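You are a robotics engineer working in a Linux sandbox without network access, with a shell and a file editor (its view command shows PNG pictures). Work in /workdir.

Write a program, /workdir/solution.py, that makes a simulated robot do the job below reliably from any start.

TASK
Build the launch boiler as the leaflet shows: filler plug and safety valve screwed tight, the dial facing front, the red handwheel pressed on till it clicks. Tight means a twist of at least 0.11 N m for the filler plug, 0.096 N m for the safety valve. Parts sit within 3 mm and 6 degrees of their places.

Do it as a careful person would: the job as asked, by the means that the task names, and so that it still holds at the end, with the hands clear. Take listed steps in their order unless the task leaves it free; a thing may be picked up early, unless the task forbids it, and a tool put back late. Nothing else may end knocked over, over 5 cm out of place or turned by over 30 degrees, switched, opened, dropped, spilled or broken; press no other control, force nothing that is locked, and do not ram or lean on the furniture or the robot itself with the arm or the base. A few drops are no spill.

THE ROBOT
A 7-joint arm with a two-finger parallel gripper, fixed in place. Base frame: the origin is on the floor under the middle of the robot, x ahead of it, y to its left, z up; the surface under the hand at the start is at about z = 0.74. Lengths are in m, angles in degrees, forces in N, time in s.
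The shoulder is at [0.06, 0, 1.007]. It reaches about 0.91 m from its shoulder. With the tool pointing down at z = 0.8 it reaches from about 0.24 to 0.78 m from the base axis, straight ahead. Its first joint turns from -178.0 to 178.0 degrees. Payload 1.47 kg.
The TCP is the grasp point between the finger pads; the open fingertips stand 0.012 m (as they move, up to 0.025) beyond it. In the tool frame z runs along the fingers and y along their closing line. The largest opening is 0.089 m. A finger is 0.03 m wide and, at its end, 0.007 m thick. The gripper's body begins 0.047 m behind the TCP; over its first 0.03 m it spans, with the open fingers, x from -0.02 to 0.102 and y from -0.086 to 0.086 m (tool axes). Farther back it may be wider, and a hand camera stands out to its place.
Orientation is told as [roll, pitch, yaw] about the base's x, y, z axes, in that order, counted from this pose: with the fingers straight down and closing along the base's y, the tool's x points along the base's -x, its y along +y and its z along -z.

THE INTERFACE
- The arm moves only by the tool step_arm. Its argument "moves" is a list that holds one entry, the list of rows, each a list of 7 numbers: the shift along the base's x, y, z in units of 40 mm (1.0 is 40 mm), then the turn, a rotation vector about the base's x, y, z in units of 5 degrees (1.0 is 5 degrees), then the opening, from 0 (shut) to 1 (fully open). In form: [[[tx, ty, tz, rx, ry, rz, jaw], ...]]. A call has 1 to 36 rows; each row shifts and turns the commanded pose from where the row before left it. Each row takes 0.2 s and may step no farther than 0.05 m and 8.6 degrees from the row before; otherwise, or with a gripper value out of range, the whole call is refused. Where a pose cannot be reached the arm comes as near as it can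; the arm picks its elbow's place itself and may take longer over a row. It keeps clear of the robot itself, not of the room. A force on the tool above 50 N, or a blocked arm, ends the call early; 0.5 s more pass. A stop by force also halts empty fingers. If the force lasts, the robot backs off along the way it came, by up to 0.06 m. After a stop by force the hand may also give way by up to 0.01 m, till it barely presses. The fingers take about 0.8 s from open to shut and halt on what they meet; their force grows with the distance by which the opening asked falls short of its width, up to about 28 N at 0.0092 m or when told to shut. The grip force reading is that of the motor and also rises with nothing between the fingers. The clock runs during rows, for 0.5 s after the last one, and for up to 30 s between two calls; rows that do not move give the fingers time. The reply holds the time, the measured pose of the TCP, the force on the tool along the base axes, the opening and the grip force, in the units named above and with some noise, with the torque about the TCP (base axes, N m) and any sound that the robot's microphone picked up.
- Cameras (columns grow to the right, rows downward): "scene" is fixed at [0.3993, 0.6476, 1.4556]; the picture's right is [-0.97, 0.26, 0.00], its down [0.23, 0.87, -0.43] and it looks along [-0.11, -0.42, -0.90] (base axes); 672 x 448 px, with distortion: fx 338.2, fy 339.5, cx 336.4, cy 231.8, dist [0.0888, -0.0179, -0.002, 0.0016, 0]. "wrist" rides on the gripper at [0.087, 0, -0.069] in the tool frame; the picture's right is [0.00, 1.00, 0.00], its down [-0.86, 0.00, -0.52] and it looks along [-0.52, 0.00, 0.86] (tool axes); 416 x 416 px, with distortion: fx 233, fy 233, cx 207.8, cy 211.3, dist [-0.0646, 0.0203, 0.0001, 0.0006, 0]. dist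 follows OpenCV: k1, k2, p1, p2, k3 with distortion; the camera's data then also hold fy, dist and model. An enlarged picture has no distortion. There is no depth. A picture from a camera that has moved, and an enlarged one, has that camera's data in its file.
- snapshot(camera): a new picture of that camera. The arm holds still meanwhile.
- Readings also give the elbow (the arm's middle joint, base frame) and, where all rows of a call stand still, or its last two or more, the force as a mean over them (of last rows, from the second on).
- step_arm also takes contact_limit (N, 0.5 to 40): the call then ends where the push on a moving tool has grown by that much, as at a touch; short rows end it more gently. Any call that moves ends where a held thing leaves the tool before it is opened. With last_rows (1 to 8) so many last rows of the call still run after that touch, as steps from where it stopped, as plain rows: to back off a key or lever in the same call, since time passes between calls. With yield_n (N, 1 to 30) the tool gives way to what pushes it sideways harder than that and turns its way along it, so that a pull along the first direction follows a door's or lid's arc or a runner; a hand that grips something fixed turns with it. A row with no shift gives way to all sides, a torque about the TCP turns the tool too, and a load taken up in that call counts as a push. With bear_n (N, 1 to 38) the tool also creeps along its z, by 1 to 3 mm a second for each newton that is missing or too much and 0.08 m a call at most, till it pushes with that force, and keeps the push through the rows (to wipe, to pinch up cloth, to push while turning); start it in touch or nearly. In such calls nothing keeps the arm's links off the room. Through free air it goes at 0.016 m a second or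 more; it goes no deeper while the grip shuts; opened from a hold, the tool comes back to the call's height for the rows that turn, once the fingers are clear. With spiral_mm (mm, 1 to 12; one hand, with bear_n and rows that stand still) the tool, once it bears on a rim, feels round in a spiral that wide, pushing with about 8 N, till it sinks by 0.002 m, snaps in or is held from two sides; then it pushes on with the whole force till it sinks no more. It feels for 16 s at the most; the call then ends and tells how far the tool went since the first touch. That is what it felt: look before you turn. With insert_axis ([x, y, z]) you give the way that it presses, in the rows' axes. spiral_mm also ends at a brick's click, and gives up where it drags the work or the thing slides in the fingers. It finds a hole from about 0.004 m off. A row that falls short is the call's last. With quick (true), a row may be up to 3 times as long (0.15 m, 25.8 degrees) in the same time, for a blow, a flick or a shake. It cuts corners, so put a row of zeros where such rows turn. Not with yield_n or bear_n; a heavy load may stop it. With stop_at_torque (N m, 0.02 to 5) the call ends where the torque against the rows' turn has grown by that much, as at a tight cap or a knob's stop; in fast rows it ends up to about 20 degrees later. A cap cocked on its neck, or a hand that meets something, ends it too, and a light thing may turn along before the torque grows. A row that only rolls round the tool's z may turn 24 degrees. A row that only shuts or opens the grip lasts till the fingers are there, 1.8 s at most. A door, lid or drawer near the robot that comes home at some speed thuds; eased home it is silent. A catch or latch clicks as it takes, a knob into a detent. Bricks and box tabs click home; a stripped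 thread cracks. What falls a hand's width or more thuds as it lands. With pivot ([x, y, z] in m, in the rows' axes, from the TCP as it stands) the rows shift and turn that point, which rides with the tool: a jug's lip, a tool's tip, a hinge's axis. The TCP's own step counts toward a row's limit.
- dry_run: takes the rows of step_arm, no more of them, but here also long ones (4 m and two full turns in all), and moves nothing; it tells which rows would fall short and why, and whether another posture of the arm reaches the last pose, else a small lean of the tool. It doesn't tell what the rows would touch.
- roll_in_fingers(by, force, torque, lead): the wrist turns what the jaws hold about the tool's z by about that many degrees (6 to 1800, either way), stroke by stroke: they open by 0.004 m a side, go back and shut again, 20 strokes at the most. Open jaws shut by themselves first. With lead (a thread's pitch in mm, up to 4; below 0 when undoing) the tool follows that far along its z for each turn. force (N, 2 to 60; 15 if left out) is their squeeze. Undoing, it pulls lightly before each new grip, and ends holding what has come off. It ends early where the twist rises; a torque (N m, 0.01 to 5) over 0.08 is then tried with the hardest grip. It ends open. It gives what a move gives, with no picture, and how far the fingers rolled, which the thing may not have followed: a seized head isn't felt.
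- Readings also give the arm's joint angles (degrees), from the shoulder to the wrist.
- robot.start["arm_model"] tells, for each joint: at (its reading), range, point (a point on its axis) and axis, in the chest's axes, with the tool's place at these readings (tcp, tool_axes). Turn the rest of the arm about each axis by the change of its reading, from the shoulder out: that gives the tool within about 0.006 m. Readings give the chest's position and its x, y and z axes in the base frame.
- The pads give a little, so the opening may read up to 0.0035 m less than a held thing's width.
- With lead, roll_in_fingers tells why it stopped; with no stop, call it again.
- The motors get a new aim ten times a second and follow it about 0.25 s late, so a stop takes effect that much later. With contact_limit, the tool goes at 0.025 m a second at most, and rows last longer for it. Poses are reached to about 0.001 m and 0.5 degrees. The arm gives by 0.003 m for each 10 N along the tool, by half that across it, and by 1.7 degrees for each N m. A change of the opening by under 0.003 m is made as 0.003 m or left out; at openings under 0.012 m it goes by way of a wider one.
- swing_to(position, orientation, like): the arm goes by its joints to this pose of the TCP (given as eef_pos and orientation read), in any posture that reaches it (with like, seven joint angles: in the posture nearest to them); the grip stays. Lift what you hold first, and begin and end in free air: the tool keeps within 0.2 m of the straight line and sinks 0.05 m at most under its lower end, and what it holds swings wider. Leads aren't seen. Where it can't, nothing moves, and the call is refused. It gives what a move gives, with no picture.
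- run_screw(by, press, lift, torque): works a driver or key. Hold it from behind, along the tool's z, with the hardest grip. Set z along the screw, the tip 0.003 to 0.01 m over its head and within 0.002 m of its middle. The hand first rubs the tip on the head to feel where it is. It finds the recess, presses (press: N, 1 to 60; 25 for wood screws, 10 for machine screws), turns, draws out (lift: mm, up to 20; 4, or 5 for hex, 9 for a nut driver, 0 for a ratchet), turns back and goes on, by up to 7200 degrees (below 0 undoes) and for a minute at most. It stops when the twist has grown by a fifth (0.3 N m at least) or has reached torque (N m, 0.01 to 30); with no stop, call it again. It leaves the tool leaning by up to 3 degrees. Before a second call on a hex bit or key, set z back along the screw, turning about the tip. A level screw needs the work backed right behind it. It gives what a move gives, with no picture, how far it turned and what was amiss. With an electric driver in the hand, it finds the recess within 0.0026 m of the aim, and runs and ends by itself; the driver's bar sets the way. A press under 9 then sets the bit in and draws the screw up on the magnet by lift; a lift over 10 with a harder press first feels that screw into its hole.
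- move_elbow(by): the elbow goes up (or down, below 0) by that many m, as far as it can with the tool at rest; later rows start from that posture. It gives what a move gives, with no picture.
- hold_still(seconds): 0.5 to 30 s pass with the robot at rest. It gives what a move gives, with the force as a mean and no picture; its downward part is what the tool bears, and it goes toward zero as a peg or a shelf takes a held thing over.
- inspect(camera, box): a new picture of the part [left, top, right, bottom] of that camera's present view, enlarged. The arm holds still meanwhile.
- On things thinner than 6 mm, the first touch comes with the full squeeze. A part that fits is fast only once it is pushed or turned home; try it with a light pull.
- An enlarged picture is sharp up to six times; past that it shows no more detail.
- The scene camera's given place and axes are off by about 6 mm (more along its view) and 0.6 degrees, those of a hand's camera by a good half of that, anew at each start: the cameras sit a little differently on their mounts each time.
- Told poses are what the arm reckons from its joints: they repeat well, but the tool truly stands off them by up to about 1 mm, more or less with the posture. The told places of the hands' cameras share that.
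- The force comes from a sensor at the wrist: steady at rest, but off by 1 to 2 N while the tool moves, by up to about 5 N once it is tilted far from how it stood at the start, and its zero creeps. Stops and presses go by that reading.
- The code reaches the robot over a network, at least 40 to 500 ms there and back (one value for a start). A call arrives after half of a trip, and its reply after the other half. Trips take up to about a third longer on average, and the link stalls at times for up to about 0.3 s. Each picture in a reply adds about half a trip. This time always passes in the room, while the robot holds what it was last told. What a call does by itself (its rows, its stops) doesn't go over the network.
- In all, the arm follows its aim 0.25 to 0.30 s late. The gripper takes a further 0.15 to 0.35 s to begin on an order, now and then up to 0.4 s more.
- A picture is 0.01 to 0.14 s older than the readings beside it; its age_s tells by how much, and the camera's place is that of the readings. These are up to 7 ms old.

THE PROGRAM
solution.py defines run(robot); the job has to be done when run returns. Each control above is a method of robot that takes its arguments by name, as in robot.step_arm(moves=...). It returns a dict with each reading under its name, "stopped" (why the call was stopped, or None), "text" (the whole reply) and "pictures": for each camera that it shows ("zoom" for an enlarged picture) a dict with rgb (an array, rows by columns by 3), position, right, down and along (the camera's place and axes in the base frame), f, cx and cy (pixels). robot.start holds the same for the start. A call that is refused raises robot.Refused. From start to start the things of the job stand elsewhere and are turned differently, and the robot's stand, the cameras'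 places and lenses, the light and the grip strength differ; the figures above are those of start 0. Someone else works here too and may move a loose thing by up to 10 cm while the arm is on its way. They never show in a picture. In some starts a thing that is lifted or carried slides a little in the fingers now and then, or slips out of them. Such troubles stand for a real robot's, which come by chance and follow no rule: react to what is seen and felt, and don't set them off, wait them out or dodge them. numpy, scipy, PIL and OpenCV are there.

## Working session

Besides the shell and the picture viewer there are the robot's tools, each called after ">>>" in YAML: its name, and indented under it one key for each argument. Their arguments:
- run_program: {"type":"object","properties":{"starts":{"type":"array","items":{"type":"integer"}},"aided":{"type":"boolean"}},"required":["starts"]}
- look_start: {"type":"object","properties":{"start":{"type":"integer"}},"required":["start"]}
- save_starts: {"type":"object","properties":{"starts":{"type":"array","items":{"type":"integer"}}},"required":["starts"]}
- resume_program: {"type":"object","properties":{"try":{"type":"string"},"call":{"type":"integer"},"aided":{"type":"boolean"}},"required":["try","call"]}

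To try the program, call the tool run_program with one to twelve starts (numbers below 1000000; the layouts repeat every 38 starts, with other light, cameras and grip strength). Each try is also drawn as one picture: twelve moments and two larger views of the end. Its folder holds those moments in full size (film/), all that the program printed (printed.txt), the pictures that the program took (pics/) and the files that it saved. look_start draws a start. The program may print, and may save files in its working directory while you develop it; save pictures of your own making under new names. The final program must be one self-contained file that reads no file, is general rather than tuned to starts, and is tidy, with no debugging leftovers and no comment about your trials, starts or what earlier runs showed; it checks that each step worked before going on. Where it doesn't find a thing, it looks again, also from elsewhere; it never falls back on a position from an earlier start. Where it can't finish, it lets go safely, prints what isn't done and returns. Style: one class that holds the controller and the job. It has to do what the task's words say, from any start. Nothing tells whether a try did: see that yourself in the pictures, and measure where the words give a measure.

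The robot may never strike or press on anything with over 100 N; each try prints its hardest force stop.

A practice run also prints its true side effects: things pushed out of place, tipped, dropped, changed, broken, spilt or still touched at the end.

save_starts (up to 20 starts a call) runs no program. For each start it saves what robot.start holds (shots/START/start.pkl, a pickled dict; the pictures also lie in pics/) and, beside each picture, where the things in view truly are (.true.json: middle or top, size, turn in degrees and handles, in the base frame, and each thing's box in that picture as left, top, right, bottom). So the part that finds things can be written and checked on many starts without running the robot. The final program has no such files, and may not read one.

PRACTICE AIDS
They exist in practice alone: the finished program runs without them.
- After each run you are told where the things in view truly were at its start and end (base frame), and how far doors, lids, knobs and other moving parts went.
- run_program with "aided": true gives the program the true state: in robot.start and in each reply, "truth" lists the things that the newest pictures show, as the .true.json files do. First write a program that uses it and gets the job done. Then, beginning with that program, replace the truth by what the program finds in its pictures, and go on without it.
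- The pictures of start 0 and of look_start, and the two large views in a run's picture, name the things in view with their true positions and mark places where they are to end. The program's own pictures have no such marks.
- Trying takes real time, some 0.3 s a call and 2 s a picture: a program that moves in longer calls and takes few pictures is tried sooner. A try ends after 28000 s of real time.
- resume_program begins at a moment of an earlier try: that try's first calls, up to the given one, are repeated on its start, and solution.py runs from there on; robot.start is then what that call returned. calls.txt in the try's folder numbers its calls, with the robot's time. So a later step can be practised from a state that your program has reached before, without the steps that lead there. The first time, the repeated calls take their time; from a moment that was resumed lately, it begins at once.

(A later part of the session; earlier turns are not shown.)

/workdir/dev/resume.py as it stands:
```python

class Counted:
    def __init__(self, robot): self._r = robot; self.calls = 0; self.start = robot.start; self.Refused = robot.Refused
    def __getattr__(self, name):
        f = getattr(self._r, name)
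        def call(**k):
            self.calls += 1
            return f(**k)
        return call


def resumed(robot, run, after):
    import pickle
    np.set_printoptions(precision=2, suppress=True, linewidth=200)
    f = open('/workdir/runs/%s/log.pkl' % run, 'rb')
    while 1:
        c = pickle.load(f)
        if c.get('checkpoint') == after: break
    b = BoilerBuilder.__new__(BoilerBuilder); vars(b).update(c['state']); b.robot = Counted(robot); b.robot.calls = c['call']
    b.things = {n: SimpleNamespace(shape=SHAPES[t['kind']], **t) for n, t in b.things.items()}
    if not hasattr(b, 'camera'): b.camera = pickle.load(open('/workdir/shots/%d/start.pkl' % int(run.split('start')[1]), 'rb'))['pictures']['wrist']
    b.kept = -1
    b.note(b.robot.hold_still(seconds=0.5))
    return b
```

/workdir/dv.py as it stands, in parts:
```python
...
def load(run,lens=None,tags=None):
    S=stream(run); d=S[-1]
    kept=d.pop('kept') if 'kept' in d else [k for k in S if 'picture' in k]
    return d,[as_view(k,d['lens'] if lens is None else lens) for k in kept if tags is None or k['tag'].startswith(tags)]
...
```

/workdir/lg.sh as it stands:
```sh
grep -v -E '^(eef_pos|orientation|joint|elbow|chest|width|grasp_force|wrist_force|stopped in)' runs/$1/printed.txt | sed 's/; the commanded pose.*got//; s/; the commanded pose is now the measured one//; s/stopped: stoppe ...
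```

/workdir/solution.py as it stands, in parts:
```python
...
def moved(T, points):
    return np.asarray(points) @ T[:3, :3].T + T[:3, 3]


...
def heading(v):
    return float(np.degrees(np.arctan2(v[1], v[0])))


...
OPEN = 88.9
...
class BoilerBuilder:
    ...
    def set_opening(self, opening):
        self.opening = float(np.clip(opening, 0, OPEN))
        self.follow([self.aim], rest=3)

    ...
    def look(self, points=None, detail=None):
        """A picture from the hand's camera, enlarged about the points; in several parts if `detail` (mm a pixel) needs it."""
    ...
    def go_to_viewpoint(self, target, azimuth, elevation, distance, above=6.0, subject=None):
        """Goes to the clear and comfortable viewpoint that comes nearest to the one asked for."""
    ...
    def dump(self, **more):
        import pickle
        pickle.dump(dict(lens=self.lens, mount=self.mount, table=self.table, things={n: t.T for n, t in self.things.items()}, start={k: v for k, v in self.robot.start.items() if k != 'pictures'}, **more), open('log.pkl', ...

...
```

```bash
cd /workdir && sh lg.sh 015_start23 | head -330; ls runs/015_start23 runs
```

```text
lens [ 1.9  1.6 -4.4] [ 0.15 -0.03  0.27] [372.7 396.5 764.4] [0.78 0.72 0.43]
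[73 99s p25] found burner (-170.6 -180.6 0.3 | 1.3 45.4 172.1) s0.70 i0.94 o0.02
[73 99s p25] found funnel (83.3 102.5 0.2 | 0.1 -34.1 40.8) s0.75 i0.93 o0.02
[73 99s p25] found separator top (239.8 93.5 0.1 | 0.3 -146.5 43.6) s0.72 i0.89 o0.08
[73 99s p25] found wheel (426.0 108.7 2.6 | 154.0 -162.4 148.6) s0.74 i0.95 o0.01
[73 99s p25] found funnel top (192.6 -91.0 -0.2 | 0.3 36.2 45.4) s0.85 i0.83 o0.00
[73 99s p25] found separator (-283.2 44.4 0.8 | 0.5 -122.3 45.2) s0.62 i0.94 o0.02
[73 99s p25] found dome (394.1 -200.2 0.5 | 0.8 114.0 53.6) s0.73 i0.85 o0.01
[73 99s p25] found valve (237.5 -92.8 2.8 | 0.5 -34.1 62.8) s0.74 i0.80 o0.05
[73 99s p25] found dial (300.7 -22.4 -0.3 | 0.3 -99.0 0.7) s0.61 i0.79 o0.08
[73 99s p25] found plug (238.3 -22.5 2.5 | 1.9 -158.1 45.5) s0.88 i0.75 o0.06
[73 99s p25] found wick (-304.4 -4.9 1.2 | 0.8 -151.4 45.4) s0.72 i0.62 o0.04
[73 99s p25] found wick (-257.4 104.4 1.1 | 0.3 -80.5 125.5) s0.72 i0.46 o0.00
[79 149s p28] located burner (-169.4 -181.1 0.6 | 0.5 30.6 172.4) s0.89 i0.95 o0.03 moved 1.3
[79 149s p28] plan burner final cost 0.8 pitch 0 w30 open 43/43 tip [ 0.   0.  12.5]
[82 157s p29] hover (-169.0 -181.2 0.7 | 0.6 56.0 172.4) s0.82 last 0.84
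[90 173s p29] grip w30.0 of 30.0 26.8 [0.  0.4 0.7] [-0.2 -0.4]
[95 187s p30] in hand s0.86 (-0.7 -0.4 -0.4 | -0.1 -0.5 0.3) slid s0.88 (-1.0 -0.4 -0.3 | -0.0 -0.6 0.3) i0.78 o0.05
[96 187s p31]    bedplate (-0.0 -0.0 0.0 | -0.0 0.0 0.0) s0.79 n567
[96 187s p31] aim [-0.4  -0.08  0.3 ] [-0.02  0.06  0.03]
[102 200s p31]  row 9: contact [ 0.3  0.4 -0.8]
[102 200s p31] seated (-0.5 0.0 4.2 | 0.1 0.2 -0.5) [ 0.3  0.4 -0.8] 
[103 218s p31] spiral (-1.0 0.2 0.1 | 1.3 0.4 0.7) time: 218.1
mean force: [1.42, -0.5, 6.56]
ft_torque: [-0.07, -0.01, -0.5]
the tool went since the first touch: [-0.0007, -0.0005, -0.0007]
[107 224s p32] result (-0.7 -0.0 -0.3 | 0.6 0.4 0.5) s0.88
[107 224s p32] == done burner cpu 32
[108 229s p32] travel: None [ 99.  49. -16.  57.  -5.  86. 122.] [ 91.  48.  -1.  57. -16.  87. 127.]
[116 251s p35] located wick 1 (-304.3 -7.2 17.6 | 179.4 -141.3 40.4) s0.93 i0.64 o0.01 moved 2.4
[116 251s p35] plan wick 1 final cost 2.7 pitch 0 w12 open 25/25 tip [0. 0. 9.]
[119 265s p36] hover (-304.6 -6.9 17.7 | 179.4 -153.0 40.4) s0.92 last 0.90
[128 282s p36] grip w12.0 of 12.0 26.9 [0.5 0.7 0.2] [ 0.  -0.5]
[132 293s p37] in hand s0.82 (-0.1 -0.1 -0.2 | -0.0 0.2 -0.0) slid s0.85 (-1.0 -0.0 -0.0 | 0.0 8.3 -0.0) i0.01 o0.00
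[133 293s p38]    bedplate (0.0 -0.0 -0.0 | 0.0 0.0 0.0) s0.74 n667
[133 293s p38]    burner (-0.2 -0.0 0.3 | -0.4 0.1 0.6) s0.73 n581
[133 293s p38] aim [-0.67 -0.47  0.71] [0.02 0.07 0.05]
[139 307s p38]  row 14: contact [0.3 0.4 0.9]
[139 307s p38] seated (-0.7 0.3 1.1 | 0.2 0.1 0.2) [0.3 0.4 0.9] 
[143 312s p39] result (-0.7 0.6 1.5 | -0.2 0.1 0.2) s0.93
[143 312s p39] == done wick 1 cpu 41
[148 325s p42] located wick 2 (-257.9 102.1 1.7 | 0.2 -11.9 45.4) s0.95 i0.61 o0.00 moved 2.3
[148 325s p42] plan wick 2 final cost 2.7 pitch 0 w12 open 25/25 tip [0. 0. 9.]
[151 343s p43] hover (-257.5 102.3 1.5 | 0.3 -67.9 45.4) s0.96 last 0.98
[156 353s p43] grip w12.0 of 12.0 26.9 [0.6 1.2 0.4] [-0.3 -0.1]
[160 362s p44] in hand s0.79 (-0.1 0.4 -0.1 | -0.1 -0.0 -0.0) slid s0.86 (-0.1 0.6 -0.4 | -0.2 1.2 -0.0) i0.24 o0.01
[161 362s p45]    bedplate (-0.0 0.0 0.0 | -0.0 -0.0 0.0) s0.82 n605
[161 362s p45]    burner (0.7 -0.2 0.0 | 0.1 -0.1 0.1) s0.76 n489
[161 362s p45] aim [ 0.27 -0.37  0.48] [-0.02 -0.01  0.07]
[167 374s p45]  row 6: contact [0.3 0.6 0.6]
[167 374s p45] seated (-0.3 -0.0 6.0 | -0.1 0.4 0.2) [0.3 0.6 0.6] 
[168 383s p45]  row 3: it sank and bears again, or is held from two sides [1.  1.8 0.4]
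[168 383s p45] spiral (-1.2 -2.5 1.7 | 1.4 -0.5 -0.4) time: 383.2
mean force: [-0.28, 0.32, 7.39]
ft_torque: [-0.07, 0.09, 0.02]
the tool went since the first touch: [-0.0031, -0.0023, 0.0007]
[172 389s p46] result (-1.2 -0.7 2.0 | -1.2 -0.3 -0.4) s0.90
[172 389s p46] == done wick 2 cpu 51
[178 414s p49] located saddle 1 (-158.2 39.1 0.2 | 0.2 -75.0 -0.1) s0.90 i0.87 o0.09 moved 1.1
[178 414s p49] plan saddle 1 final cost 0.7 pitch 0 w12 open 25/25 tip [ 0.  0. 36.]
[181 424s p50] hover (-158.1 38.8 0.6 | 0.3 -73.4 -0.1) s0.94 last 0.99
[185 434s p50] grip w12.0 of 12.0 27.1 [0.8 1.4 0.6] [0.  0.2]
[189 442s p51] in hand s0.98 (0.1 -0.2 0.1 | -0.4 -0.5 0.2) slid s0.94 (-0.3 -0.2 0.4 | -0.3 -0.7 0.2) i0.97 o0.77
[190 442s p52]    bedplate (-0.0 -0.0 0.0 | 0.0 -0.0 0.0) s0.80 n746
[190 442s p52] aim [-0.1   0.09  0.24] [-0.01 -0.02  0.02]
[196 457s p52]  row 19: contact [ 0.9  0.4 -1.8]
[196 457s p52] seated (-0.0 -0.1 -0.6 | -0.0 0.1 -0.1) [ 0.9  0.4 -1.8] 
[200 462s p53] result (0.2 -0.2 -0.1 | 0.1 -0.1 -0.4) s0.90
[200 462s p53] == done saddle 1 cpu 52
[206 484s p56] located saddle 2 (-216.3 38.7 0.2 | 0.2 -77.3 -0.1) s0.91 i0.90 o0.10 moved 1.4
[206 484s p56] plan saddle 2 final cost 0.7 pitch 0 w12 open 25/25 tip [ 0.  0. 36.]
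[209 494s p57] hover (-216.2 38.4 0.6 | 0.2 -68.7 -0.1) s0.94 last 0.99
[217 509s p57] grip w12.0 of 12.0 27.1 [0.3 0.4 0.5] [-0.4  0.3]
[221 516s p58] in hand s0.96 (-0.1 -0.2 -0.1 | 0.3 -0.6 0.2) slid s0.92 (-0.7 -0.2 0.4 | 0.4 -1.0 0.2) i0.96 o0.43
[222 516s p59]    bedplate (0.0 -0.0 0.0 | 0.0 0.0 0.0) s0.72 n544
[222 516s p59] aim [-0.48 -0.77 -0.09] [-0.01  0.02  0.05]
[228 529s p59]  row 9: contact [ 0.5  0.8 -2.4]
[228 529s p59] seated (-0.0 -0.2 8.3 | 0.1 0.2 -0.0) [ 0.5  0.8 -2.4] 
[229 532s p59]  row 3: it sank and bears again, or is held from two sides [ 0.6  0.8 -1.2]
[229 532s p59] spiral (-0.1 -0.1 0.3 | 0.4 -0.1 0.2) time: 532.5
mean force: [-0.13, -0.47, 3.45]
ft_torque: [-0.08, 0.02, 0.0]
the tool went since the first touch: [-0.0004, -0.0002, -0.0082]
[233 538s p60] result (0.2 -0.1 0.7 | 0.3 0.3 -0.0) s0.89
[233 538s p60] == done saddle 2 cpu 54
[239 559s p63] located shield 1 (-243.1 -52.9 1.2 | 0.2 10.3 0.0) s0.90 i0.60 o0.60 moved 1.9
[239 559s p63] plan shield 1 final cost 0.8 pitch 0 w4 open 17/17 tip [ 0.  0. 25.]
[242 566s p64] hover (-243.2 -52.3 1.2 | 0.2 -55.8 -0.0) s0.94 last 0.98
[251 583s p64] grip w4.0 of 4.0 24.7 [-0.2  0.   0.6] [-0.2 -0.4]
[255 593s p65] in hand s0.98 (-0.1 0.6 -0.0 | 0.2 0.4 0.7) slid s0.99 (-0.5 0.6 3.4 | -0.0 2.8 0.6) i0.60 o0.60
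[256 593s p66]    bedplate (-0.0 -0.0 0.0 | 0.0 -0.0 0.0) s0.80 n423
[256 593s p66] aim [-0.12 -0.09  0.42] [-0.01 -0.    0.03]
[262 606s p66]  row 9: contact [0.4 0.2 1.2]
[262 606s p66] seated (0.1 -0.3 6.8 | -0.1 0.0 0.0) [0.4 0.2 1.2] 
[263 624s p66] spiral (-0.2 -0.8 0.1 | 2.1 0.2 -0.8) time: 624.1
mean force: [0.25, 0.63, 7.62]
ft_torque: [0.04, -0.13, 0.26]
the tool went since the first touch: [-0.0017, -0.0016, -0.0001]
[267 630s p67] result (-0.2 0.0 0.7 | 0.0 0.0 -0.1) s0.93
[267 630s p67] == done shield 1 cpu 55
[268 638s p67] travel: None [ 78.  20.  17. 100. -23.  74. 139.] [ 93.  21.  -1.  97. -16.  75. 133.]
[276 660s p70] located shield 2 (-242.7 -105.0 51.3 | 179.8 -154.0 0.1) s0.93 i0.60 o0.60 moved 2.5
[276 660s p70] plan shield 2 via cost 3.8 pitch -128 w4 open 17/17 tip [-20.8   0.   12.8]
[280 678s p71] hover (-242.7 -105.2 51.3 | 179.8 -168.1 0.1) s0.94 last 0.98
[288 694s p71] grip w4.0 of 4.0 24.9 [1.  0.1 0.8] [ 0.8 -0.1]
[293 710s p72] in hand s0.95 (-0.0 -0.0 -0.0 | 0.0 -0.4 -0.0) slid s0.96 (-0.2 -0.1 3.6 | 0.0 -1.2 -0.0) i0.60 o0.60
[295 716s p72] down (1.3 0.3 0.1 | 0.3 -0.0 -0.1)
[304 743s p75] located shield 2 (364.7 -78.9 50.1 | 90.1 -127.2 79.9) s0.95 i0.60 o0.60 moved 1.5
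[304 743s p75] plan shield 2 final cost 5.9 pitch -60 w4 open 17/17 tip [-4.3  0.  55.2]
[307 754s p76] hover (365.6 -79.2 49.5 | 90.1 -126.9 97.6) s0.94 last 0.97
[315 770s p76] grip w4.0 of 4.0 24.5 [ 0.7 -0.1  0.7] [0.4 0. ]
[319 782s p77] in hand s0.44 (-0.0 0.2 0.0 | 0.4 -0.0 0.3) slid s0.62 (0.0 0.1 3.7 | 0.2 2.7 0.2) i0.60 o0.60
[320 782s p78]    bedplate (0.0 -0.0 -0.0 | 0.0 0.0 0.0) s0.81 n97
[320 782s p78] aim [ 0.13 -0.17 -0.35] [ 0.04 -0.    0.02]
[322 788s p79] in hand s0.58 (0.0 0.2 0.0 | 0.3 -0.2 0.3) slid s0.61 (-0.1 0.1 8.5 | 0.1 10.9 0.1) i0.60 o0.60
[323 788s p80]    bedplate (0.0 -0.0 -0.0 | 0.0 0.0 0.0) s0.81 n97
[323 788s p80] aim [ 0.18  0.04 -0.18] [ 0.06 -0.    0.05]
[329 800s p80]  row 6: contact [ 1.1 -0.8  1.3]
[329 800s p80] seated (1.0 -0.1 9.6 | 0.2 -0.1 0.3) [ 1.1 -0.8  1.3] 
[330 819s p80] spiral (1.4 2.7 -0.4 | 0.5 -0.4 -0.9) time: 818.6
mean force: [1.6, -2.14, 8.01]
ft_torque: [-0.11, 0.04, 0.0]
the tool went since the first touch: [0.0014, 0.0021, -0.0018]
[334 825s p81] result (1.4 2.7 -0.4 | 0.5 -0.4 -0.9) s0.00
[334 825s p81] == done shield 2 cpu 59
[336 837s p81] travel: None [ 49.  -5.  12. 128. -14.  72. 136.] [ 62.  -7.  -1. 129. -16.  72. 137.]
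[344 858s p84] located barrel (31.5 -145.8 33.6 | 0.4 -54.7 0.0) s0.69 i0.82 o0.01 moved 0.6
[344 858s p84] plan barrel final cost 0.9 pitch 0 w54 open 67/67 tip [13.8  0.  -4. ]
[347 865s p85] hover (31.7 -145.7 33.8 | 0.3 -53.6 -0.1) s0.68 last 0.69
[351 875s p85] grip w54.0 of 54.0 26.5 [-1.  -0.1  2.5] [ 0.1 -0.3]
[355 883s p86] in hand s0.71 (0.0 0.2 -0.1 | 0.5 0.2 0.2) slid s0.69 (0.2 0.3 -0.4 | 0.4 0.0 0.1) i0.85 o0.00
[356 883s p87]    bedplate (0.0 0.0 0.0 | 0.0 0.0 0.0) s0.00 n0
[356 883s p87] aim [ 0.  0. -0.] [0. 0. 0.]
[362 900s p87]  row 31: contact [ 0.8  0.8 -4.3]
[362 900s p87] seated (0.8 -0.3 1.2 | 0.2 0.1 0.2) [ 0.8  0.8 -4.3] 
[366 906s p88] result (0.8 0.3 0.6 | 0.0 -0.0 0.1) s0.71
[366 906s p88] == done barrel cpu 62
[373 935s p91] located plug (236.3 -21.6 2.1 | 1.1 -0.0 45.5) s0.98 i0.96 o0.07 moved 1.8
[373 935s p91] plan plug final cost 1.6 pitch 0 w22 open 35/35 tip [ 0.  0. 12.]
[377 954s p92] hover (236.5 -22.0 1.9 | 0.9 7.5 45.5) s0.98 last 0.99
[384 969s p92] grip w21.6 of 22.0 26.5 [0.8 1.1 0.6] [0.  0.2]
[389 984s p93] in hand s0.34 (0.0 0.0 0.0 | 0.0 -0.0 0.0) slid s0.95 (0.0 0.7 3.5 | -0.3 1.6 0.0) i0.79 o0.45
[390 984s p94]    bedplate (-0.0 -0.0 -0.0 | -0.0 -0.0 0.0) s0.77 n115
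[390 984s p94]    barrel (1.5 0.5 0.7 | 0.1 -0.1 0.2) s0.64 n482
[390 984s p94] aim [ 0.64 -0.75  1.12] [-0.02  0.03 -0.02]
[392 989s p95] in hand s0.94 (0.2 0.1 0.1 | 0.1 -0.3 -0.0) slid s0.95 (0.2 0.1 0.1 | 0.0 -0.4 -0.0) i0.93 o0.37
[393 989s p96]    bedplate (-0.0 -0.0 0.0 | -0.0 -0.0 0.0) s0.78 n118
[393 989s p96]    barrel (-0.1 0.0 0.1 | 0.1 0.0 0.0) s0.62 n541
[393 989s p96] aim [ 0.36 -0.87  1.04] [-0.02  0.05 -0.01]
[399 1002s p96]  row 11: contact [0.8 0.8 0.5]
[399 1002s p96] seated (0.3 0.1 3.0 | 0.2 -0.1 -0.1) [0.8 0.8 0.5] 
[403 1008s p97] result (0.2 -0.0 2.9 | 0.3 0.5 -0.1) s1.00
[404 1008s p98] standing (-0.0 -0.5 3.0 | 0.5 0.2 1.0) s1.00
[412 1097s p98] roll (-1.0 0.1 4.3 | -0.5 -0.5 117.6) the twist at the wrist rose to the torque asked for time: 1097.0
mean force: [0.94, 1.14, 0.43]
ft_torque: [-0.18, 0.17, 0.02]
fingers rolled: 1059.0
strokes: 8
stopped: the twist at the wrist rose to the torque asked for
[416 1102s p99] screwed (0.1 -0.6 0.3 | 0.6 0.1 0.0) s0.99
[416 1102s p99] == done plug cpu 68
[422 1122s p102] located valve (237.8 -91.6 1.8 | 0.8 -171.0 62.6) s0.83 i0.88 o0.06 moved 1.6
[422 1122s p102] plan valve final cost 0.9 pitch 0 w15 open 28/28 tip [ 0.  0. 15.]
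[426 1137s p103] hover (237.6 -92.0 1.6 | 0.3 -171.6 62.7) s0.85 last 0.85
[435 1154s p103] grip w16.4 of 15.2 26.5 [1.1 1.1 0.3] [-0.3  0.7]
[440 1169s p104] in hand s0.75 (-0.2 0.7 -0.2 | 0.2 0.4 -0.0) slid s0.80 (0.0 0.7 -1.0 | 0.2 -1.1 -0.0) i0.82 o0.37
[441 1169s p105]    bedplate (-0.0 -0.0 -0.0 | -0.0 0.0 0.0) s0.94 n99
[441 1169s p105]    barrel (1.3 -0.0 0.0 | -0.1 -0.1 0.1) s0.69 n523
[441 1169s p105] aim [ 0.11 -0.41 -0.34] [0.04 0.07 0.01]
[447 1183s p105]  row 11: contact [1.2 1.1 0.9]
[447 1183s p105] seated (0.1 -0.3 4.0 | -0.1 0.3 0.2) [1.2 1.1 0.9] 
[451 1189s p106] result (-0.3 -0.1 4.4 | 0.0 -0.4 -0.1) s0.78
[452 1189s p107] standing (-0.2 -0.0 2.5 | 0.3 -0.2 -1.6) s0.82
[457 1272s p107] roll (-0.5 -1.2 3.3 | -0.7 0.4 115.0) the twist at the wrist rose to the torque asked for time: 1272.0
mean force: [0.88, 0.92, 0.19]
ft_torque: [-0.17, 0.13, 0.01]
fingers rolled: 1029.0
strokes: 8
stopped: the twist at the wrist rose to the torque asked for
[461 1277s p108] screwed (-0.0 -0.4 3.3 | 0.7 -0.0 2.7) s0.87
[461 1277s p108] == done valve cpu 72
[467 1298s p111] located dome (394.0 -197.8 -0.7 | 0.2 -117.9 56.6) s0.94 i0.89 o0.01 moved 2.4
[467 1298s p111] plan dome final cost 1.3 pitch 0 w30 open 43/43 tip [3. 0. 7.]
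[471 1313s p112] hover (394.1 -198.1 -0.8 | 0.2 -152.7 56.6) s0.93 last 0.96
[475 1322s p112] grip w29.6 of 30.0 27.4 [0.7 1.  0.7] [ 0.2 -0.2]
[479 1334s p113] in hand s0.81 (-0.4 0.7 -0.4 | 0.7 1.1 0.0) slid s0.83 (-1.4 0.6 0.8 | 0.7 2.7 -0.1) i0.87 o0.38
[480 1334s p114]    bedplate (-0.0 0.0 -0.0 | 0.0 0.0 0.0) s0.95 n85
[480 1334s p114]    barrel (-2.0 -0.0 0.0 | 0.0 0.1 0.1) s0.72 n375
[480 1334s p114] aim [-1.39  1.72 -0.4 ] [0.03 0.02 0.02]
[486 1349s p114]  row 20: contact [0.7 1.2 1. ]
[486 1349s p114] seated (0.1 -0.6 0.7 | -0.2 0.3 0.2) [0.7 1.2 1. ] 
[490 1355s p115] result (-0.5 -0.4 0.5 | -0.1 0.7 0.2) s0.91
[490 1355s p115] == done dome cpu 75
[497 1386s p118] located dial (299.6 -21.4 0.0 | 0.2 8.1 -0.1) s0.91 i0.81 o0.09 moved 1.5
[497 1386s p118] plan dial final cost 0.7 pitch 0 w12 open 25/25 tip [ 0.  0. 20.]
[500 1392s p119] hover (299.8 -21.2 0.1 | 0.1 6.0 -0.1) s0.90 last 0.86
[509 1410s p119] grip w12.0 of 12.2 27.0 [0.3 0.6 0.4] [0.5 0.1]
[513 1422s p120] in hand s0.73 (-0.1 0.6 -0.1 | 0.2 -0.5 0.3) slid s0.76 (0.4 0.7 -0.8 | 0.2 -0.6 0.3) i0.84 o0.92
[514 1422s p121]    bedplate (0.0 -0.0 0.0 | -0.0 -0.0 -0.0) s0.79 n153
[514 1422s p121]    barrel (-1.0 -0.1 0.0 | 0.2 0.2 -0.0) s0.59 n381
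[514 1422s p121] aim [-1.17  0.17  0.32] [-0.03  0.04 -0.05]
[520 1435s p121]  row 8: contact [0.7 0.5 0.6]
[520 1435s p121] seated (0.7 0.7 8.7 | 0.1 0.1 -0.0) [0.7 0.5 0.6] 
[521 1440s p121]  row 3: it sank and bears again, or is held from two sides [0.6 1.  0.8]
[521 1440s p121] spiral (1.2 0.9 1.1 | -0.1 -0.0 0.0) time: 1440.1
mean force: [-0.38, -1.87, 7.04]
ft_torque: [-0.22, 0.09, 0.04]
the tool went since the first touch: [0.0003, -0.0013, -0.0075]
[525 1446s p122] result (1.1 1.0 1.5 | -0.3 -0.5 -0.2) s0.91
[525 1446s p122] == done dial cpu 78
[532 1476s p125] located wheel (424.4 110.9 3.0 | 153.9 -159.0 148.9) s0.85 i0.96 o0.00 moved 2.6
[532 1476s p125] plan wheel final cost 2.0 pitch 22 w32 open 45/45 tip [-5.7  0.   1.2]
[536 1491s p126] hover (424.9 111.1 2.3 | 154.0 -158.7 149.0) s0.88 last 0.91
[540 1500s p126] grip w31.9 of 31.6 26.8 [0.7 1.1 0.4] [-0.2 -0.1]
[545 1513s p127] in hand s0.90 (0.3 0.9 -0.1 | 0.2 -1.8 0.1) slid s0.87 (0.8 1.0 -0.7 | -0.1 -2.3 0.1) i0.84 o0.03
[546 1513s p128]    bedplate (0.0 0.0 0.0 | -0.0 -0.0 0.0) s0.78 n229
[546 1513s p128]    barrel (0.2 0.2 0.3 | -0.2 0.2 -0.6) s0.59 n559
[546 1513s p128]    dome (-1.3 -0.9 -0.0 | -0.3 -0.1 -0.0) s0.66 n116
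[546 1513s p128] aim [-1.54  0.41  0.47] [-0.02  0.02  0.1 ]
[552 1526s p128]  row 5: contact [0.8 1.3 0.5]
[552 1526s p128] seated (0.5 0.7 10.1 | 0.1 0.0 -0.1) [0.8 1.3 0.5] 
[553 1530s p128]  row 3: it sank and bears again, or is held from two sides [ 1.2  0.9 -0.9]
[553 1530s p128] spiral (0.9 0.8 -3.8 | 0.0 0.3 0.7) time: 1530.0
mean force: [0.32, -0.01, 10.73]
ft_torque: [-0.24, 0.07, 0.13]
the tool went since the first touch: [0.0, 0.0002, -0.013]
heard: snap
[557 1536s p129] result (1.3 0.4 2.6 | 0.3 -2.0 0.7) s0.91
[557 1536s p129] == done wheel cpu 83
[563 1561s p132] located separator (-283.7 42.0 0.7 | 0.2 54.5 49.6) s0.94 i0.80 o0.02 moved 2.1
[563 1561s p132] plan separator final cost 0.8 pitch 0 w36 open 49/49 tip [ 0.  0. 31.]
[566 1572s p133] hover (-283.1 42.1 1.0 | 0.0 2.6 49.6) s0.94 last 0.93
[571 1583s p133] grip w35.9 of 36.0 27.4 [0.6 1.4 0.5] [0.2 0. ]
[576 1598s p134] in hand s0.96 (-0.6 -0.3 -0.6 | 0.2 -0.0 -0.0) slid s0.95 (-1.0 -0.3 -0.4 | 0.1 0.5 -0.0) i0.64 o0.11
[577 1598s p135]    bedplate (-0.0 0.0 -0.0 | -0.0 0.0 0.0) s0.85 n246
[577 1598s p135]    barrel (0.4 -0.1 -0.0 | 0.0 0.0 -0.1) s0.16 n12
[577 1598s p135] aim [-0.38  1.27 -0.49] [ 0.04  0.01 -0.02]
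[583 1611s p135]  row 8: contact [ 1.   0.9 -0.6]
[583 1611s p135] seated (0.2 -0.1 4.9 | -0.3 0.0 0.1) [ 1.   0.9 -0.6] 
[584 1628s p135] spiral (-2.4 0.4 1.0 | -0.9 0.7 -0.8) time: 1628.4
mean force: [1.63, 2.02, 7.26]
ft_torque: [-0.09, 0.04, 0.06]
the tool went since the first touch: [0.0002, -0.0022, -0.0002]
[588 1634s p136] result (-1.8 0.4 0.9 | -0.0 0.9 -0.8) s0.92
[588 1634s p136] == done separator cpu 86
[589 1638s p136] travel: None [ 44.  47. -12.  60.  -8.  85. 121.] [ 38.  47.  -1.  57. -16.  86. 124.]
[597 1660s p139] located separator top (238.2 94.2 0.2 | 0.1 -92.7 45.1) s0.87 i0.93 o0.03 moved 1.7
[597 1660s p139] plan separator top final cost 1.2 pitch 0 w16 open 29/29 tip [ 0.   0.  13.5]
[601 1678s p140] hover (238.2 94.1 0.0 | 0.1 -66.9 45.1) s0.89 last 0.92
[607 1690s p140] grip w15.5 of 16.0 26.9 [0.7 1.1 0.6] [-0.2 -0.3]
[611 1698s p141] in hand s0.94 (0.3 -0.2 0.0 | -0.0 0.1 0.0) slid s0.95 (0.6 -0.3 -0.5 | 0.1 -0.5 0.0) i0.76 o0.30
[612 1698s p142]    bedplate (-0.0 0.0 -0.0 | -0.0 0.0 0.0) s0.87 n217
[612 1698s p142]    barrel (-0.5 0.0 0.3 | -0.6 -0.1 -0.1) s0.81 n108
[612 1698s p142]    separator (-0.6 0.4 -0.0 | -0.0 0.6 -0.0) s0.83 n354
[612 1698s p142] aim [-0.14  0.52 -0.38] [ 0.03 -0.01  0.02]
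[618 1712s p142]  row 15: contact [0.7 0.7 1.1]
[618 1712s p142] seated (-0.1 -0.3 0.8 | 0.1 -0.0 -0.1) [0.7 0.7 1.1] 
[622 1717s p143] result (-0.0 -0.3 0.7 | -0.0 -0.9 -0.1) s0.99
[622 1717s p143] == done separator top cpu 89
[628 1738s p146] located bend (297.7 -164.2 -0.5 | 1.5 -15.9 0.4) s0.85 i0.76 o0.04 moved 3.7
[628 1738s p146] plan bend final cost 0.8 pitch 0 w6 open 19/19 tip [-15.   0.  19.]
[631 1743s p147] hover (297.7 -163.8 -0.7 | 1.8 -20.3 0.3) s0.84 last 0.80
[639 1760s p147] grip w6.1 of 6.0 25.4 [-1.1 -0.8  0.5] [ 0.1 -0.1]
[643 1771s p148] in hand s0.60 (-0.0 0.1 -0.0 | -0.1 -0.1 0.2) slid s0.80 (-1.0 0.1 3.2 | 0.0 -5.3 0.1) i0.76 o0.00
[644 1771s p149]    bedplate (0.0 0.0 -0.0 | -0.0 0.0 0.0) s0.79 n259
[644 1771s p149]    barrel (0.2 0.2 -0.0 | 0.4 0.0 -0.0) s0.36 n59
[644 1771s p149] aim [ 0.53  0.23 -0.36] [ 0.03 -0.01  0.08]
[646 1777s p150] in hand s0.78 (0.0 -0.3 0.0 | -0.2 0.1 0.1) slid s0.84 (-0.7 -0.2 3.9 | -0.2 -17.5 0.2) i0.83 o0.00
[647 1777s p151]    bedplate (-0.0 0.0 -0.0 | -0.0 0.0 0.0) s0.80 n227
[647 1777s p151]    barrel (0.3 -0.0 0.0 | -0.0 0.0 -0.1) s0.32 n34
[647 1777s p151] aim [ 0.1   0.05 -0.33] [0.04 0.01 0.05]
[653 1790s p151]  row 9: contact [1.  1.3 1.4]
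[653 1790s p151] seated (0.0 0.8 7.2 | -0.2 0.3 -0.0) [1.  1.3 1.4] 
[654 1796s p151]  row 3: it sank and bears again, or is held from two sides [2.  1.4 0.8]
[654 1796s p151] spiral (3.3 1.3 -3.4 | -0.6 -1.0 -0.0) time: 1796.4
mean force: [1.28, 0.72, 7.07]
ft_torque: [-0.12, 0.13, 0.0]
the tool went since the first touch: [-0.0026, 0.001, -0.0107]
[658 1802s p152] result (3.4 0.9 -3.2 | 0.4 -0.2 1.4) s0.85
[658 1802s p152] == done bend cpu 91
[664 1821s p155] located funnel (81.8 102.2 1.5 | 0.1 -113.4 39.4) s0.91 i0.88 o0.12 moved 2.1
[664 1821s p155] plan funnel final cost 0.9 pitch 0 w22 open 35/35 tip [ 0.  0. 49.]
[668 1836s p156] hover (82.7 102.3 0.6 | 0.1 -160.7 39.4) s0.91 last 0.95
[676 1852s p156] grip w22.9 of 22.4 26.8 [0.8 1.4 0.7] [-0.1  0.4]
[680 1863s p157] in hand s0.92 (0.1 0.7 0.0 | 0.2 0.4 -0.0) slid s0.93 (0.7 0.8 -0.4 | 0.2 0.1 -0.0) i0.97 o0.48
[681 1863s p158]    bedplate (-0.0 0.0 -0.0 | 0.0 0.0 0.0) s0.97 n102
[681 1863s p158]    barrel (-0.5 -0.5 -0.1 | 0.4 0.1 0.1) s0.73 n324
[681 1863s p158] aim [-0.63  0.37 -0.48] [0.04 0.02 0.03]
[683 1867s p159] in hand s0.90 (0.1 0.1 -0.1 | 0.1 -0.1 -0.0) slid s0.93 (0.7 0.1 -0.5 | 0.1 -0.5 -0.0) i0.96 o0.47
[684 1867s p160]    bedplate (-0.0 0.0 -0.0 | -0.0 0.0 0.0) s0.97 n102
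[684 1867s p160]    barrel (0.1 -0.1 -0.3 | -0.2 -0.1 0.1) s0.72 n323
[684 1867s p160] aim [-0.31  0.28 -0.79] [ 0.02 -0.01  0.05]
[690 1880s p160]  row 10: contact [0.6 1.6 0. ]
[690 1880s p160] seated (-0.5 0.1 11.9 | 0.0 -0.1 -0.3) [0.6 1.6 0. ] 
[691 1898s p160] spiral (-1.2 2.1 0.9 | -0.1 -0.2 -0.6) time: 1898.2
mean force: [1.18, 0.13, 7.54]
ft_torque: [-0.46, 0.22, 0.06]
the tool went since the first touch: [0.0007, 0.0018, -0.0002]
[695 1904s p161] result (-1.5 2.2 1.7 | 0.0 0.3 -0.6) s0.82
[695 1904s p161] == done funnel cpu 95
[696 1912s p161] travel: None [ 28.   9.  12. 117. -19.  68. 135.] [ 40.   8.  -1. 117. -18.  68. 134.]
[704 1930s p164] located funnel top (192.0 -90.0 0.4 | 0.1 -116.8 44.7) s0.98 i0.93 o0.01 moved 1.3
[704 1930s p164] plan funnel top final cost 1.4 pitch 0 w30 open 43/43 tip [ 2.  0. 10.]
[708 1949s p165] hover (192.3 -90.2 0.2 | 0.1 -104.5 44.7) s0.98 last 0.99
[713 1959s p165] grip w29.6 of 30.0 26.6 [0.8 0.9 0.8] [ 0.4 -0.2]
[718 1973s p166] in hand s0.94 (0.8 0.1 0.6 | 0.0 -0.2 0.0) slid s0.95 (1.0 0.1 0.5 | -0.0 -0.1 0.0) i0.94 o0.00
[719 1973s p167]    bedplate (-0.0 -0.0 -0.0 | -0.0 0.0 0.0) s0.47 n308
[719 1973s p167]    barrel (-0.4 1.0 -0.5 | 1.3 0.1 0.2) s0.47 n412
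[719 1973s p167]    funnel (-0.5 1.4 0.2 | -0.2 0.1 0.0) s0.76 n380
[719 1973s p167] aim [1.37 2.01 0.8 ] [ 0.04 -0.01  0.03]
[725 1988s p167] seated (-0.0 0.9 -1.5 | -0.0 -0.1 -0.0) [1.1 0.7 1. ] 
[729 1993s p168] result (0.1 0.4 -0.9 | 0.0 -0.1 -0.0) s0.98
[729 1993s p168] == done funnel top cpu 99
mem 320
runs:
002_start1
004_start4
005_start19
006_start23
007_start23
008_start4
009_start31
009_start32
009_start4
010_start33
010_start39
011_start31
011_start5
012_start2
012_start31
012_start5
012_start7
013_start0
013_start10
013_start17
013_start2
013_start20
013_start27
013_start3
013_start32
013_start35
013_start4
013_start5
013_start7
014_start1
014_start13
014_start27
014_start35
014_start6
014_start9
015_start19
015_start23
016_start23

runs/015_start23:
calls.txt
film
film.png
log.pkl
pics
printed.txt
solution.py
```

```bash
cd /workdir && ls shots/23 shots/23/pics 2>/dev/null | head; python - <<'E'
import json,glob
f=sorted(glob.glob('/workdir/shots/19/**/*.true.json',recursive=True))
print(f)
d=json.load(open(f[0]))
print(json.dumps(d)[:1500])
E
sh lg.sh 015_start19 | grep -E "in hand|left the|no |missed|plan|roll|travel" | cut -c1-200; grep -n "left the" runs/015_start19/printed.txt | head -3; cat tab.py | head -20
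```

```text
shots/23:
pics
start.pkl

shots/23/pics:
000_scene.json
000_scene.png
000_scene.true.json
000_wrist.json
000_wrist.png
['/workdir/shots/19/pics/000_scene.true.json', '/workdir/shots/19/pics/000_wrist.true.json']
{"time_s": 0.0, "things": [{"name": "spirit burner", "centre": [0.217, 0.424, 0.764], "size": [0.084, 0.03, 0.025], "yaw": -155.0, "tilt": 0, "foot_top_z": [0.752, 0.777], "box": [298, 276, 335, 292]}, {"name": "ceramic wick", "centre": [0.245, 0.63, 0.76], "size": [0.012, 0.012, 0.016], "yaw": 21.0, "tilt": 0, "foot_top_z": [0.752, 0.768], "box": [252, 358, 260, 366]}, {"name": "black boiler saddle", "centre": [0.359, 0.607, 0.781], "size": [0.012, 0.072, 0.058], "yaw": -45.0, "tilt": 0, "foot_top_z": [0.752, 0.81], "box": [193, 312, 238, 334]}, {"name": "pierced side shield", "centre": [0.198, 0.566, 0.777], "size": [0.1, 0.004, 0.05], "yaw": -45.0, "tilt": 0, "foot_top_z": [0.752, 0.802], "box": [283, 315, 299, 369]}, {"name": "ceramic wick", "centre": [0.177, 0.645, 0.76], "size": [0.012, 0.012, 0.016], "yaw": -155.0, "tilt": 0, "foot_top_z": [0.752, 0.768], "box": [276, 382, 283, 390]}, {"name": "black boiler saddle", "centre": [0.318, 0.648, 0.781], "size": [0.012, 0.072, 0.058], "yaw": -45.0, "tilt": 0, "foot_top_z": [0.752, 0.81], "box": [195, 338, 241, 363]}, {"name": "pierced side shield", "centre": [0.235, 0.602, 0.777], "size": [0.1, 0.004, 0.05], "yaw": -45.0, "tilt": 0, "foot_top_z": [0.752, 0.802], "box": [258, 323, 274, 377]}, {"name": "copper boiler barrel", "centre": [0.371, 0.332, 0.793], "size": [0.219, 0.07, 0.074], "yaw": -45.0, "tilt": 0, "foot_top_z": [0.756, 0.83], "box": [265, 188, 303, 265]}, {"name": "brass steam dome", "centre": [0.587, 0.143, 0.7
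[75 128s p28] plan burner final cost 0.8 pitch 0 w30 open 43/43 tip [ 0.   0.  12.5]
[91 162s p29]  row 4: the held thing left the tool [ 0.  -0.2 -0.2]
[112 209s p35] plan burner final cost 0.8 pitch 0 w30 open 43/43 tip [ 0.   0.  12.5]
[125 239s p36]  row 12: the held thing left the tool [ 0.  -0.4 -0.1]
[148 291s p42] plan burner final cost 1.2 pitch 0 w84 open 89/89 tip [-0.   3.  12.5]
[163 322s p44] in hand s0.76 (-0.2 -0.3 -0.0 | -0.2 -2.6 0.2) slid s0.81 (-1.2 -0.3 0.5 | -0.0 2.6 0.3) i0.94 o0.10
[181 364s p49] plan wick 1 final cost 2.8 pitch 0 w12 open 25/25 tip [-6.  0.  9.]
[193 400s p51] in hand s0.90 (-0.1 0.0 -0.2 | -0.1 0.2 -0.0) slid s0.91 (-0.5 0.0 0.1 | -0.1 0.6 -0.0) i0.19 o0.18
[211 438s p56] plan wick 2 final cost 2.8 pitch 0 w12 open 25/25 tip [8. 0. 9.]
[226 474s p58] in hand s0.91 (-0.1 -0.0 -0.2 | -0.1 0.1 0.0) slid s0.91 (-0.4 -0.0 0.0 | -0.0 0.3 0.0) i0.04 o0.00
[243 510s p63] plan saddle 1 final cost 0.7 pitch 0 w12 open 25/25 tip [ 0.  0. 36.]
[257 540s p65] in hand s0.75 (-0.0 -0.1 0.0 | -0.1 -0.0 -0.2) slid s0.90 (-1.7 -0.2 1.3 | -0.0 -0.9 -0.3) i0.96 o0.70
[275 581s p70] plan saddle 2 final cost 0.8 pitch 0 w72 open 85/85 tip [-0.  0. 27.]
[289 607s p72] in hand s0.91 (-0.4 0.3 -0.2 | 0.3 -0.2 -0.3) slid s0.90 (-0.9 0.3 0.2 | 0.3 0.2 -0.3) i0.97 o0.47
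[306 647s p77] plan shield 1 via cost 4.1 pitch -150 w4 open 17/17 tip [-15.6   0.   15.9]
[307 651s p77] travel: no clear way [ 61.  27.  23.  99. -32.  52. -98.] 0
[309 655s p77] travel: no clear way [ 88.  31.   1.  57. -24. 112. -51.] 0
[311 658s p77] travel: no clear way [ 88.  31.   2.  57. -24. 112. -51.] 0
the arm did not get there (no clear way)
[317 678s p80] plan shield 1 final cost 0.8 pitch 0 w4 open 17/17 tip [ 0.  0. 25.]
[333 709s p82] in hand s0.89 (-0.1 0.2 -0.1 | 0.2 0.6 0.2) slid s0.92 (-0.7 0.1 -2.1 | 0.1 -2.2 0.4) i0.60 o0.60
[351 750s p87] plan shield 2 via cost 3.2 pitch -142 w4 open 17/17 tip [-8.1 -0.  14.5]
[366 781s p89] in hand s0.97 (0.1 0.1 0.0 | 0.1 -0.3 0.1) slid s0.97 (-0.1 0.1 2.3 | 0.0 2.6 0.0) i0.60 o0.60
[378 815s p92] plan shield 2 final cost 3.0 pitch -45 w4 open 17/17 tip [-5.   0.  42.7]
[390 841s p94] in hand s0.77 (-0.0 0.0 0.0 | -0.2 0.0 -0.7) slid s0.93 (-0.6 0.0 -1.4 | -0.2 10.9 -0.3) i0.60 o0.60
[393 844s p96] in hand s0.98 (0.0 -0.0 0.0 | -0.2 0.4 -0.2) slid s0.99 (0.5 0.0 2.0 | -0.1 -2.7 -0.3) i0.60 o0.60
[406 882s p101] plan barrel final cost 0.9 pitch 0 w54 open 67/67 tip [13.8  0.  -4. ]
[421 910s p103] in hand s0.59 (-0.0 0.1 -0.0 | 0.4 -0.5 0.1) slid s0.64 (0.9 0.2 -0.4 | 0.2 -0.6 0.1) i0.80 o0.00
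[439 958s p108] plan plug final cost 1.6 pitch 0 w22 open 35/35 tip [ 0.  0. 13.]
[457 1006s p110] in hand s0.94 (0.0 0.3 0.1 | 0.1 0.7 0.0) slid s0.94 (-0.2 0.3 0.3 | 0.0 1.2 -0.0) i0.99 o0.51
[477 1103s p113] roll (-0.6 1.0 3.3 | 0.8 -0.2 156.5) None time: 1103.3
fingers rolled: 1060.0
[478 1124s p113] roll (-0.6 1.1 3.3 | 0.1 0.1 -12.4) the twist at the wrist rose to the torque asked for time: 1124.5
fingers rolled: 10.0
no grip for the valve
no grip for the valve
no grip for the valve
no grip for the valve
[516 1299s p129] plan valve via cost 4.4 pitch 98 w15 open 28/28 tip [ 2.9  0.  26.2]
[528 1331s p130]  row 4: the held thing left the tool [-0.3  0.7  0.1]
the fingers missed the valve
no grip for the valve
no grip for the valve
no grip for the valve
18:[91 162s p29] stopped: stopped in row 4: the held thing left the tool; the commanded pose is now the measured one [ 0.  -0.2 -0.2]
25:[125 239s p36] stopped: stopped in row 12: the held thing left the tool; the commanded pose is now the measured one [ 0.  -0.4 -0.1]
268:[528 1331s p130] stopped: stopped in row 4: the held thing left the tool; the commanded pose is now the measured one [-0.3  0.7  0.1]
import json,numpy as np,pickle,collections
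T={}
for s in range(40):
    th={}
    for c in ['scene','wrist']:
        for x in json.load(open('shots/%d/pics/000_%s.true.json'%(s,c)))['things']:
            th[(x['name'],tuple(x['centre']))]=x
    T[s]=list(th.values())
if __name__=='__main__':
    names=collections.Counter(x['name'] for s in T for x in T[s])
    print(names)
    print(set(k for s in T for x in T[s] for k in x))
    for s in T:
        d=pickle.load(open('shots/%d/start.pkl'%s,'rb'))
        b=[x for x in T[s] if x['name']=='copper boiler barrel']
        print(s,len(T[s]),d['eef_pos'],np.round(d['pictures']['scene']['position'],2),b and (b[0]['centre'],b[0]['yaw']),[(x['name'].split()[-1],x['tilt']) for x in T[s] if x['tilt']>2])
```

```bash
cd /workdir && sed -n 14,42p runs/015_start19/printed.txt | cut -c1-200; sed -n 76,128p runs/015_start19/calls.txt | cut -c1-150; sed -n 225,275p runs/015_start19/printed.txt | cut -c1-200
```

```text
[75 128s p28] located burner (-129.6 -189.2 0.4 | 0.3 24.2 69.7) s0.88 i0.92 o0.03 moved 1.5
[75 128s p28] plan burner final cost 0.8 pitch 0 w30 open 43/43 tip [ 0.   0.  12.5]
[79 142s p29] hover (-129.5 -189.3 0.3 | 0.2 17.1 69.6) s0.77 last 0.55
[88 158s p29] grip w30.0 of 30.0 28.0 [ 0.3 -0.5 -0.1] [0.7 0.4]
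[91 162s p29] stopped: stopped in row 4: the held thing left the tool; the commanded pose is now the measured one [ 0.  -0.2 -0.2]
the burner slipped out of the fingers
[106 188s p32] found burner (-124.9 -191.4 1.0 | 1.7 -2.1 69.5) s0.62 i0.57 o0.02
[112 209s p35] located burner (-125.0 -191.2 0.7 | 0.4 39.0 69.4) s0.86 i0.91 o0.03 moved 0.6
[112 209s p35] plan burner final cost 0.8 pitch 0 w30 open 43/43 tip [ 0.   0.  12.5]
[116 222s p36] hover (-125.2 -191.7 1.2 | 0.5 37.3 69.4) s0.80 last 0.67
[122 233s p36] grip w30.0 of 30.0 27.9 [ 0.1 -0.6  0.1] [0.1 0.2]
[125 239s p36] stopped: stopped in row 12: the held thing left the tool; the commanded pose is now the measured one [ 0.  -0.4 -0.1]
the burner slipped out of the fingers
[142 269s p39] found burner (-73.9 -83.0 7.1 | 9.5 -90.9 -149.4) s0.66 i0.69 o0.03
[148 291s p42] located burner (-74.0 -82.7 7.2 | 10.2 -91.2 -149.2) s0.87 i0.91 o0.05 moved 0.2
[148 291s p42] plan burner final cost 1.2 pitch 0 w84 open 89/89 tip [-0.   3.  12.5]
[151 302s p43] hover (-74.2 -83.2 8.0 | 11.1 -86.8 -149.3) s0.80 last 0.72
[159 315s p43] grip w84.0 of 84.0 27.8 [ 0.4 -0.4  0.4] [-0.5  0.4]
[163 322s p44] in hand s0.76 (-0.2 -0.3 -0.0 | -0.2 -2.6 0.2) slid s0.81 (-1.2 -0.3 0.5 | -0.0 2.6 0.3) i0.94 o0.10
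[164 322s p45]    bedplate (-0.0 -0.0 0.0 | 0.0 0.0 0.0) s0.80 n806
[164 322s p45] aim [-0.69 -0.16  0.37] [0.05 0.09 0.04]
[170 334s p45] stopped: stopped in row 9: the force on the tool changed by as much as was asked; the commanded pose now lies on the row's line, as far along as the tool got [-0.8 -1.2 -0.5]
[170 334s p45] seated (0.0 0.2 4.3 | 0.2 -0.1 -0.1) [-0.8 -1.2 -0.5] 
[171 341s p45] stopped: stopped in row 3: it sank and bears again, or is held from two sides; the commanded pose is now the measured one [0.1 0.7 0.4]
[171 341s p45] spiral (-0.4 0.1 1.4 | -1.0 -0.2 0.0) time: 341.2
eef_pos: [0.4403, 0.464, 0.7934]
orientation: [-0.3, 3.6, -134.7]
wrist_force: [0.1, 0.7, 0.4]
mean force: [0.15, 0.34, 6.0]
76 132.6 s step_arm
77 140.7 s step_arm
78 142.2 s step_arm
79 142.4 s inspect
80 144.6 s step_arm
81 145.6 s step_arm
82 147.4 s step_arm
83 149.7 s step_arm
84 151.1 s step_arm
85 152.5 s step_arm
86 154.0 s step_arm
87 155.5 s step_arm
88 157.7 s step_arm
89 159.5 s step_arm
90 160.9 s step_arm
91 162.5 s step_arm
92 170.6 s step_arm
93 172.0 s step_arm
94 172.3 s inspect
95 172.6 s inspect
96 173.0 s inspect
97 173.4 s inspect
98 181.9 s step_arm
99 184.3 s step_arm
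100 184.6 s inspect
101 184.9 s inspect
102 185.3 s inspect
103 185.6 s inspect
104 188.2 s step_arm
105 188.5 s inspect
106 188.8 s inspect
107 194.2 s step_arm
108 194.4 s inspect
109 194.9 s inspect
110 203.1 s step_arm
111 208.9 s step_arm
112 209.2 s inspect
113 212.6 s step_arm
114 220.7 s step_arm
115 222.1 s step_arm
116 222.4 s inspect
117 223.6 s step_arm
118 225.6 s step_arm
119 227.8 s step_arm
120 229.2 s step_arm
121 230.7 s step_arm
122 232.9 s step_arm
123 234.7 s step_arm
124 236.1 s step_arm
125 239.2 s step_arm
126 247.3 s step_arm
127 249.9 s step_arm
128 250.2 s inspect
[469 1023s p113] standing (0.1 -0.1 3.4 | -0.0 0.4 -1.0) s1.00
[477 1103s p113] roll (-0.6 1.0 3.3 | 0.8 -0.2 156.5) None time: 1103.3
eef_pos: [0.4125, 0.4966, 0.8944]
orientation: [0.3, -0.6, 52.6]
wrist_force: [-0.5, 0.4, -0.4]
mean force: [-0.54, 0.35, -0.39]
ft_torque: [-0.05, -0.07, 0.0]
width: 0.0323
grasp_force: 0.1
joint angles: [70.5, 31.5, -20.4, 88.1, 12.3, 61.9, 174.6]
elbow: [0.1418, 0.1779, 1.2311]
chest position: [-0.0001, 0.0, 1.0069]
chest axes: [[1.0, 0.0, 0.0], [0.0, 1.0, 0.0], [0.0, 0.0, 1.0]]
fingers rolled: 1060.0
strokes: 7
[478 1124s p113] roll (-0.6 1.1 3.3 | 0.1 0.1 -12.4) the twist at the wrist rose to the torque asked for time: 1124.5
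eef_pos: [0.4126, 0.4965, 0.8944]
orientation: [-0.3, 0.1, -138.5]
wrist_force: [-0.4, 0.4, -0.3]
mean force: [-0.63, 0.24, -0.32]
ft_torque: [-0.06, -0.07, 0.01]
width: 0.0323
grasp_force: 0.0
joint angles: [46.9, 30.7, 9.7, 87.6, -5.3, 62.0, 16.3]
elbow: [0.1859, 0.1481, 1.232]
chest position: [-0.0001, 0.0, 1.0069]
chest axes: [[1.0, 0.0, 0.0], [0.0, 1.0, 0.0], [0.0, 0.0, 1.0]]
fingers rolled: 10.0
strokes: 2
stopped: the twist at the wrist rose to the torque asked for
[482 1129s p114] screwed (0.2 -0.1 1.1 | 0.3 0.3 -1.4) s0.99
[482 1129s p114] == done plug cpu 79
[488 1152s p117] located valve (226.9 -119.0 8.6 | 90.1 20.9 110.9) s0.80 i0.91 o0.08 moved 1.1
no grip for the valve
[495 1189s p120] located valve (227.0 -118.8 8.7 | 90.2 21.0 111.0) s0.81 i0.91 o0.08 moved 0.2
no grip for the valve
[502 1226s p123] located valve (227.2 -118.8 8.4 | 90.0 21.0 111.0) s0.82 i0.91 o0.08 moved 0.4
no grip for the valve
[509 1262s p126] located valve (227.0 -118.8 8.6 | 90.1 20.9 111.1) s0.83 i0.91 o0.08 moved 0.3
no grip for the valve
[516 1299s p129] located valve (226.6 -119.0 9.1 | 90.5 20.9 111.6) s0.81 i0.91 o0.08 moved 0.6
[516 1299s p129] plan valve via cost 4.4 pitch 98 w15 open 28/28 tip [ 2.9  0.  26.2]
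[520 1316s p130] hover (226.6 -118.8 8.5 | 89.7 20.8 110.4) s0.80 last 0.78
[528 1331s p130] stopped: stopped in row 4: the held thing left the tool; the commanded pose is now the measured one [-0.3  0.7  0.1]
[528 1331s p130] grip w0.0 of 15.2 6.4 [-0.3  0.7  0.1] [-0.3 -0.3]
the fingers missed the valve
[537 1354s p133] located valve (226.8 -118.0 8.1 | 90.2 16.5 -73.1) s0.82 i0.91 o0.08 moved 1.1
no grip for the valve
[544 1390s p136] located valve (226.9 -118.1 8.1 | 89.9 16.5 106.5) s0.79 i0.91 o0.08 moved 0.2
no grip for the valve
[551 1426s p139] located valve (226.8 -117.9 8.5 | 90.3 16.5 106.9) s0.79 i0.91 o0.08 moved 0.3
```

```bash
cd /workdir && cat > dev/x2.py <<'E'

def run(robot):
    b = resumed(robot, '015_start23', 'funnel top')
    T = b.things['bedplate'].T
    b.tag = 'final'
    b.set_opening(OPEN)
    for x in (-30, 110):
      for az, el in ((90, 42), (130, 45), (50, 45), (180, 45), (0, 45), (90, 80), (-90, 60), (-140, 55), (-40, 55)):
        try:
            b.go_to_viewpoint(moved(T, (x, 0, 70)), heading(T[:3, 0]) + az, el, 240)
        except Setback as e:
            print(e); continue
        b.look(moved(T, [(x + dx, y, z) for dx in (-85, 85) for y in (-40, 40) for z in (0, 150)]), 0.33)
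    b.dump()
E
cat src/*.py dev/keep.py dev/resume.py dev/x2.py > solution.py
```

```text
(no output)
```

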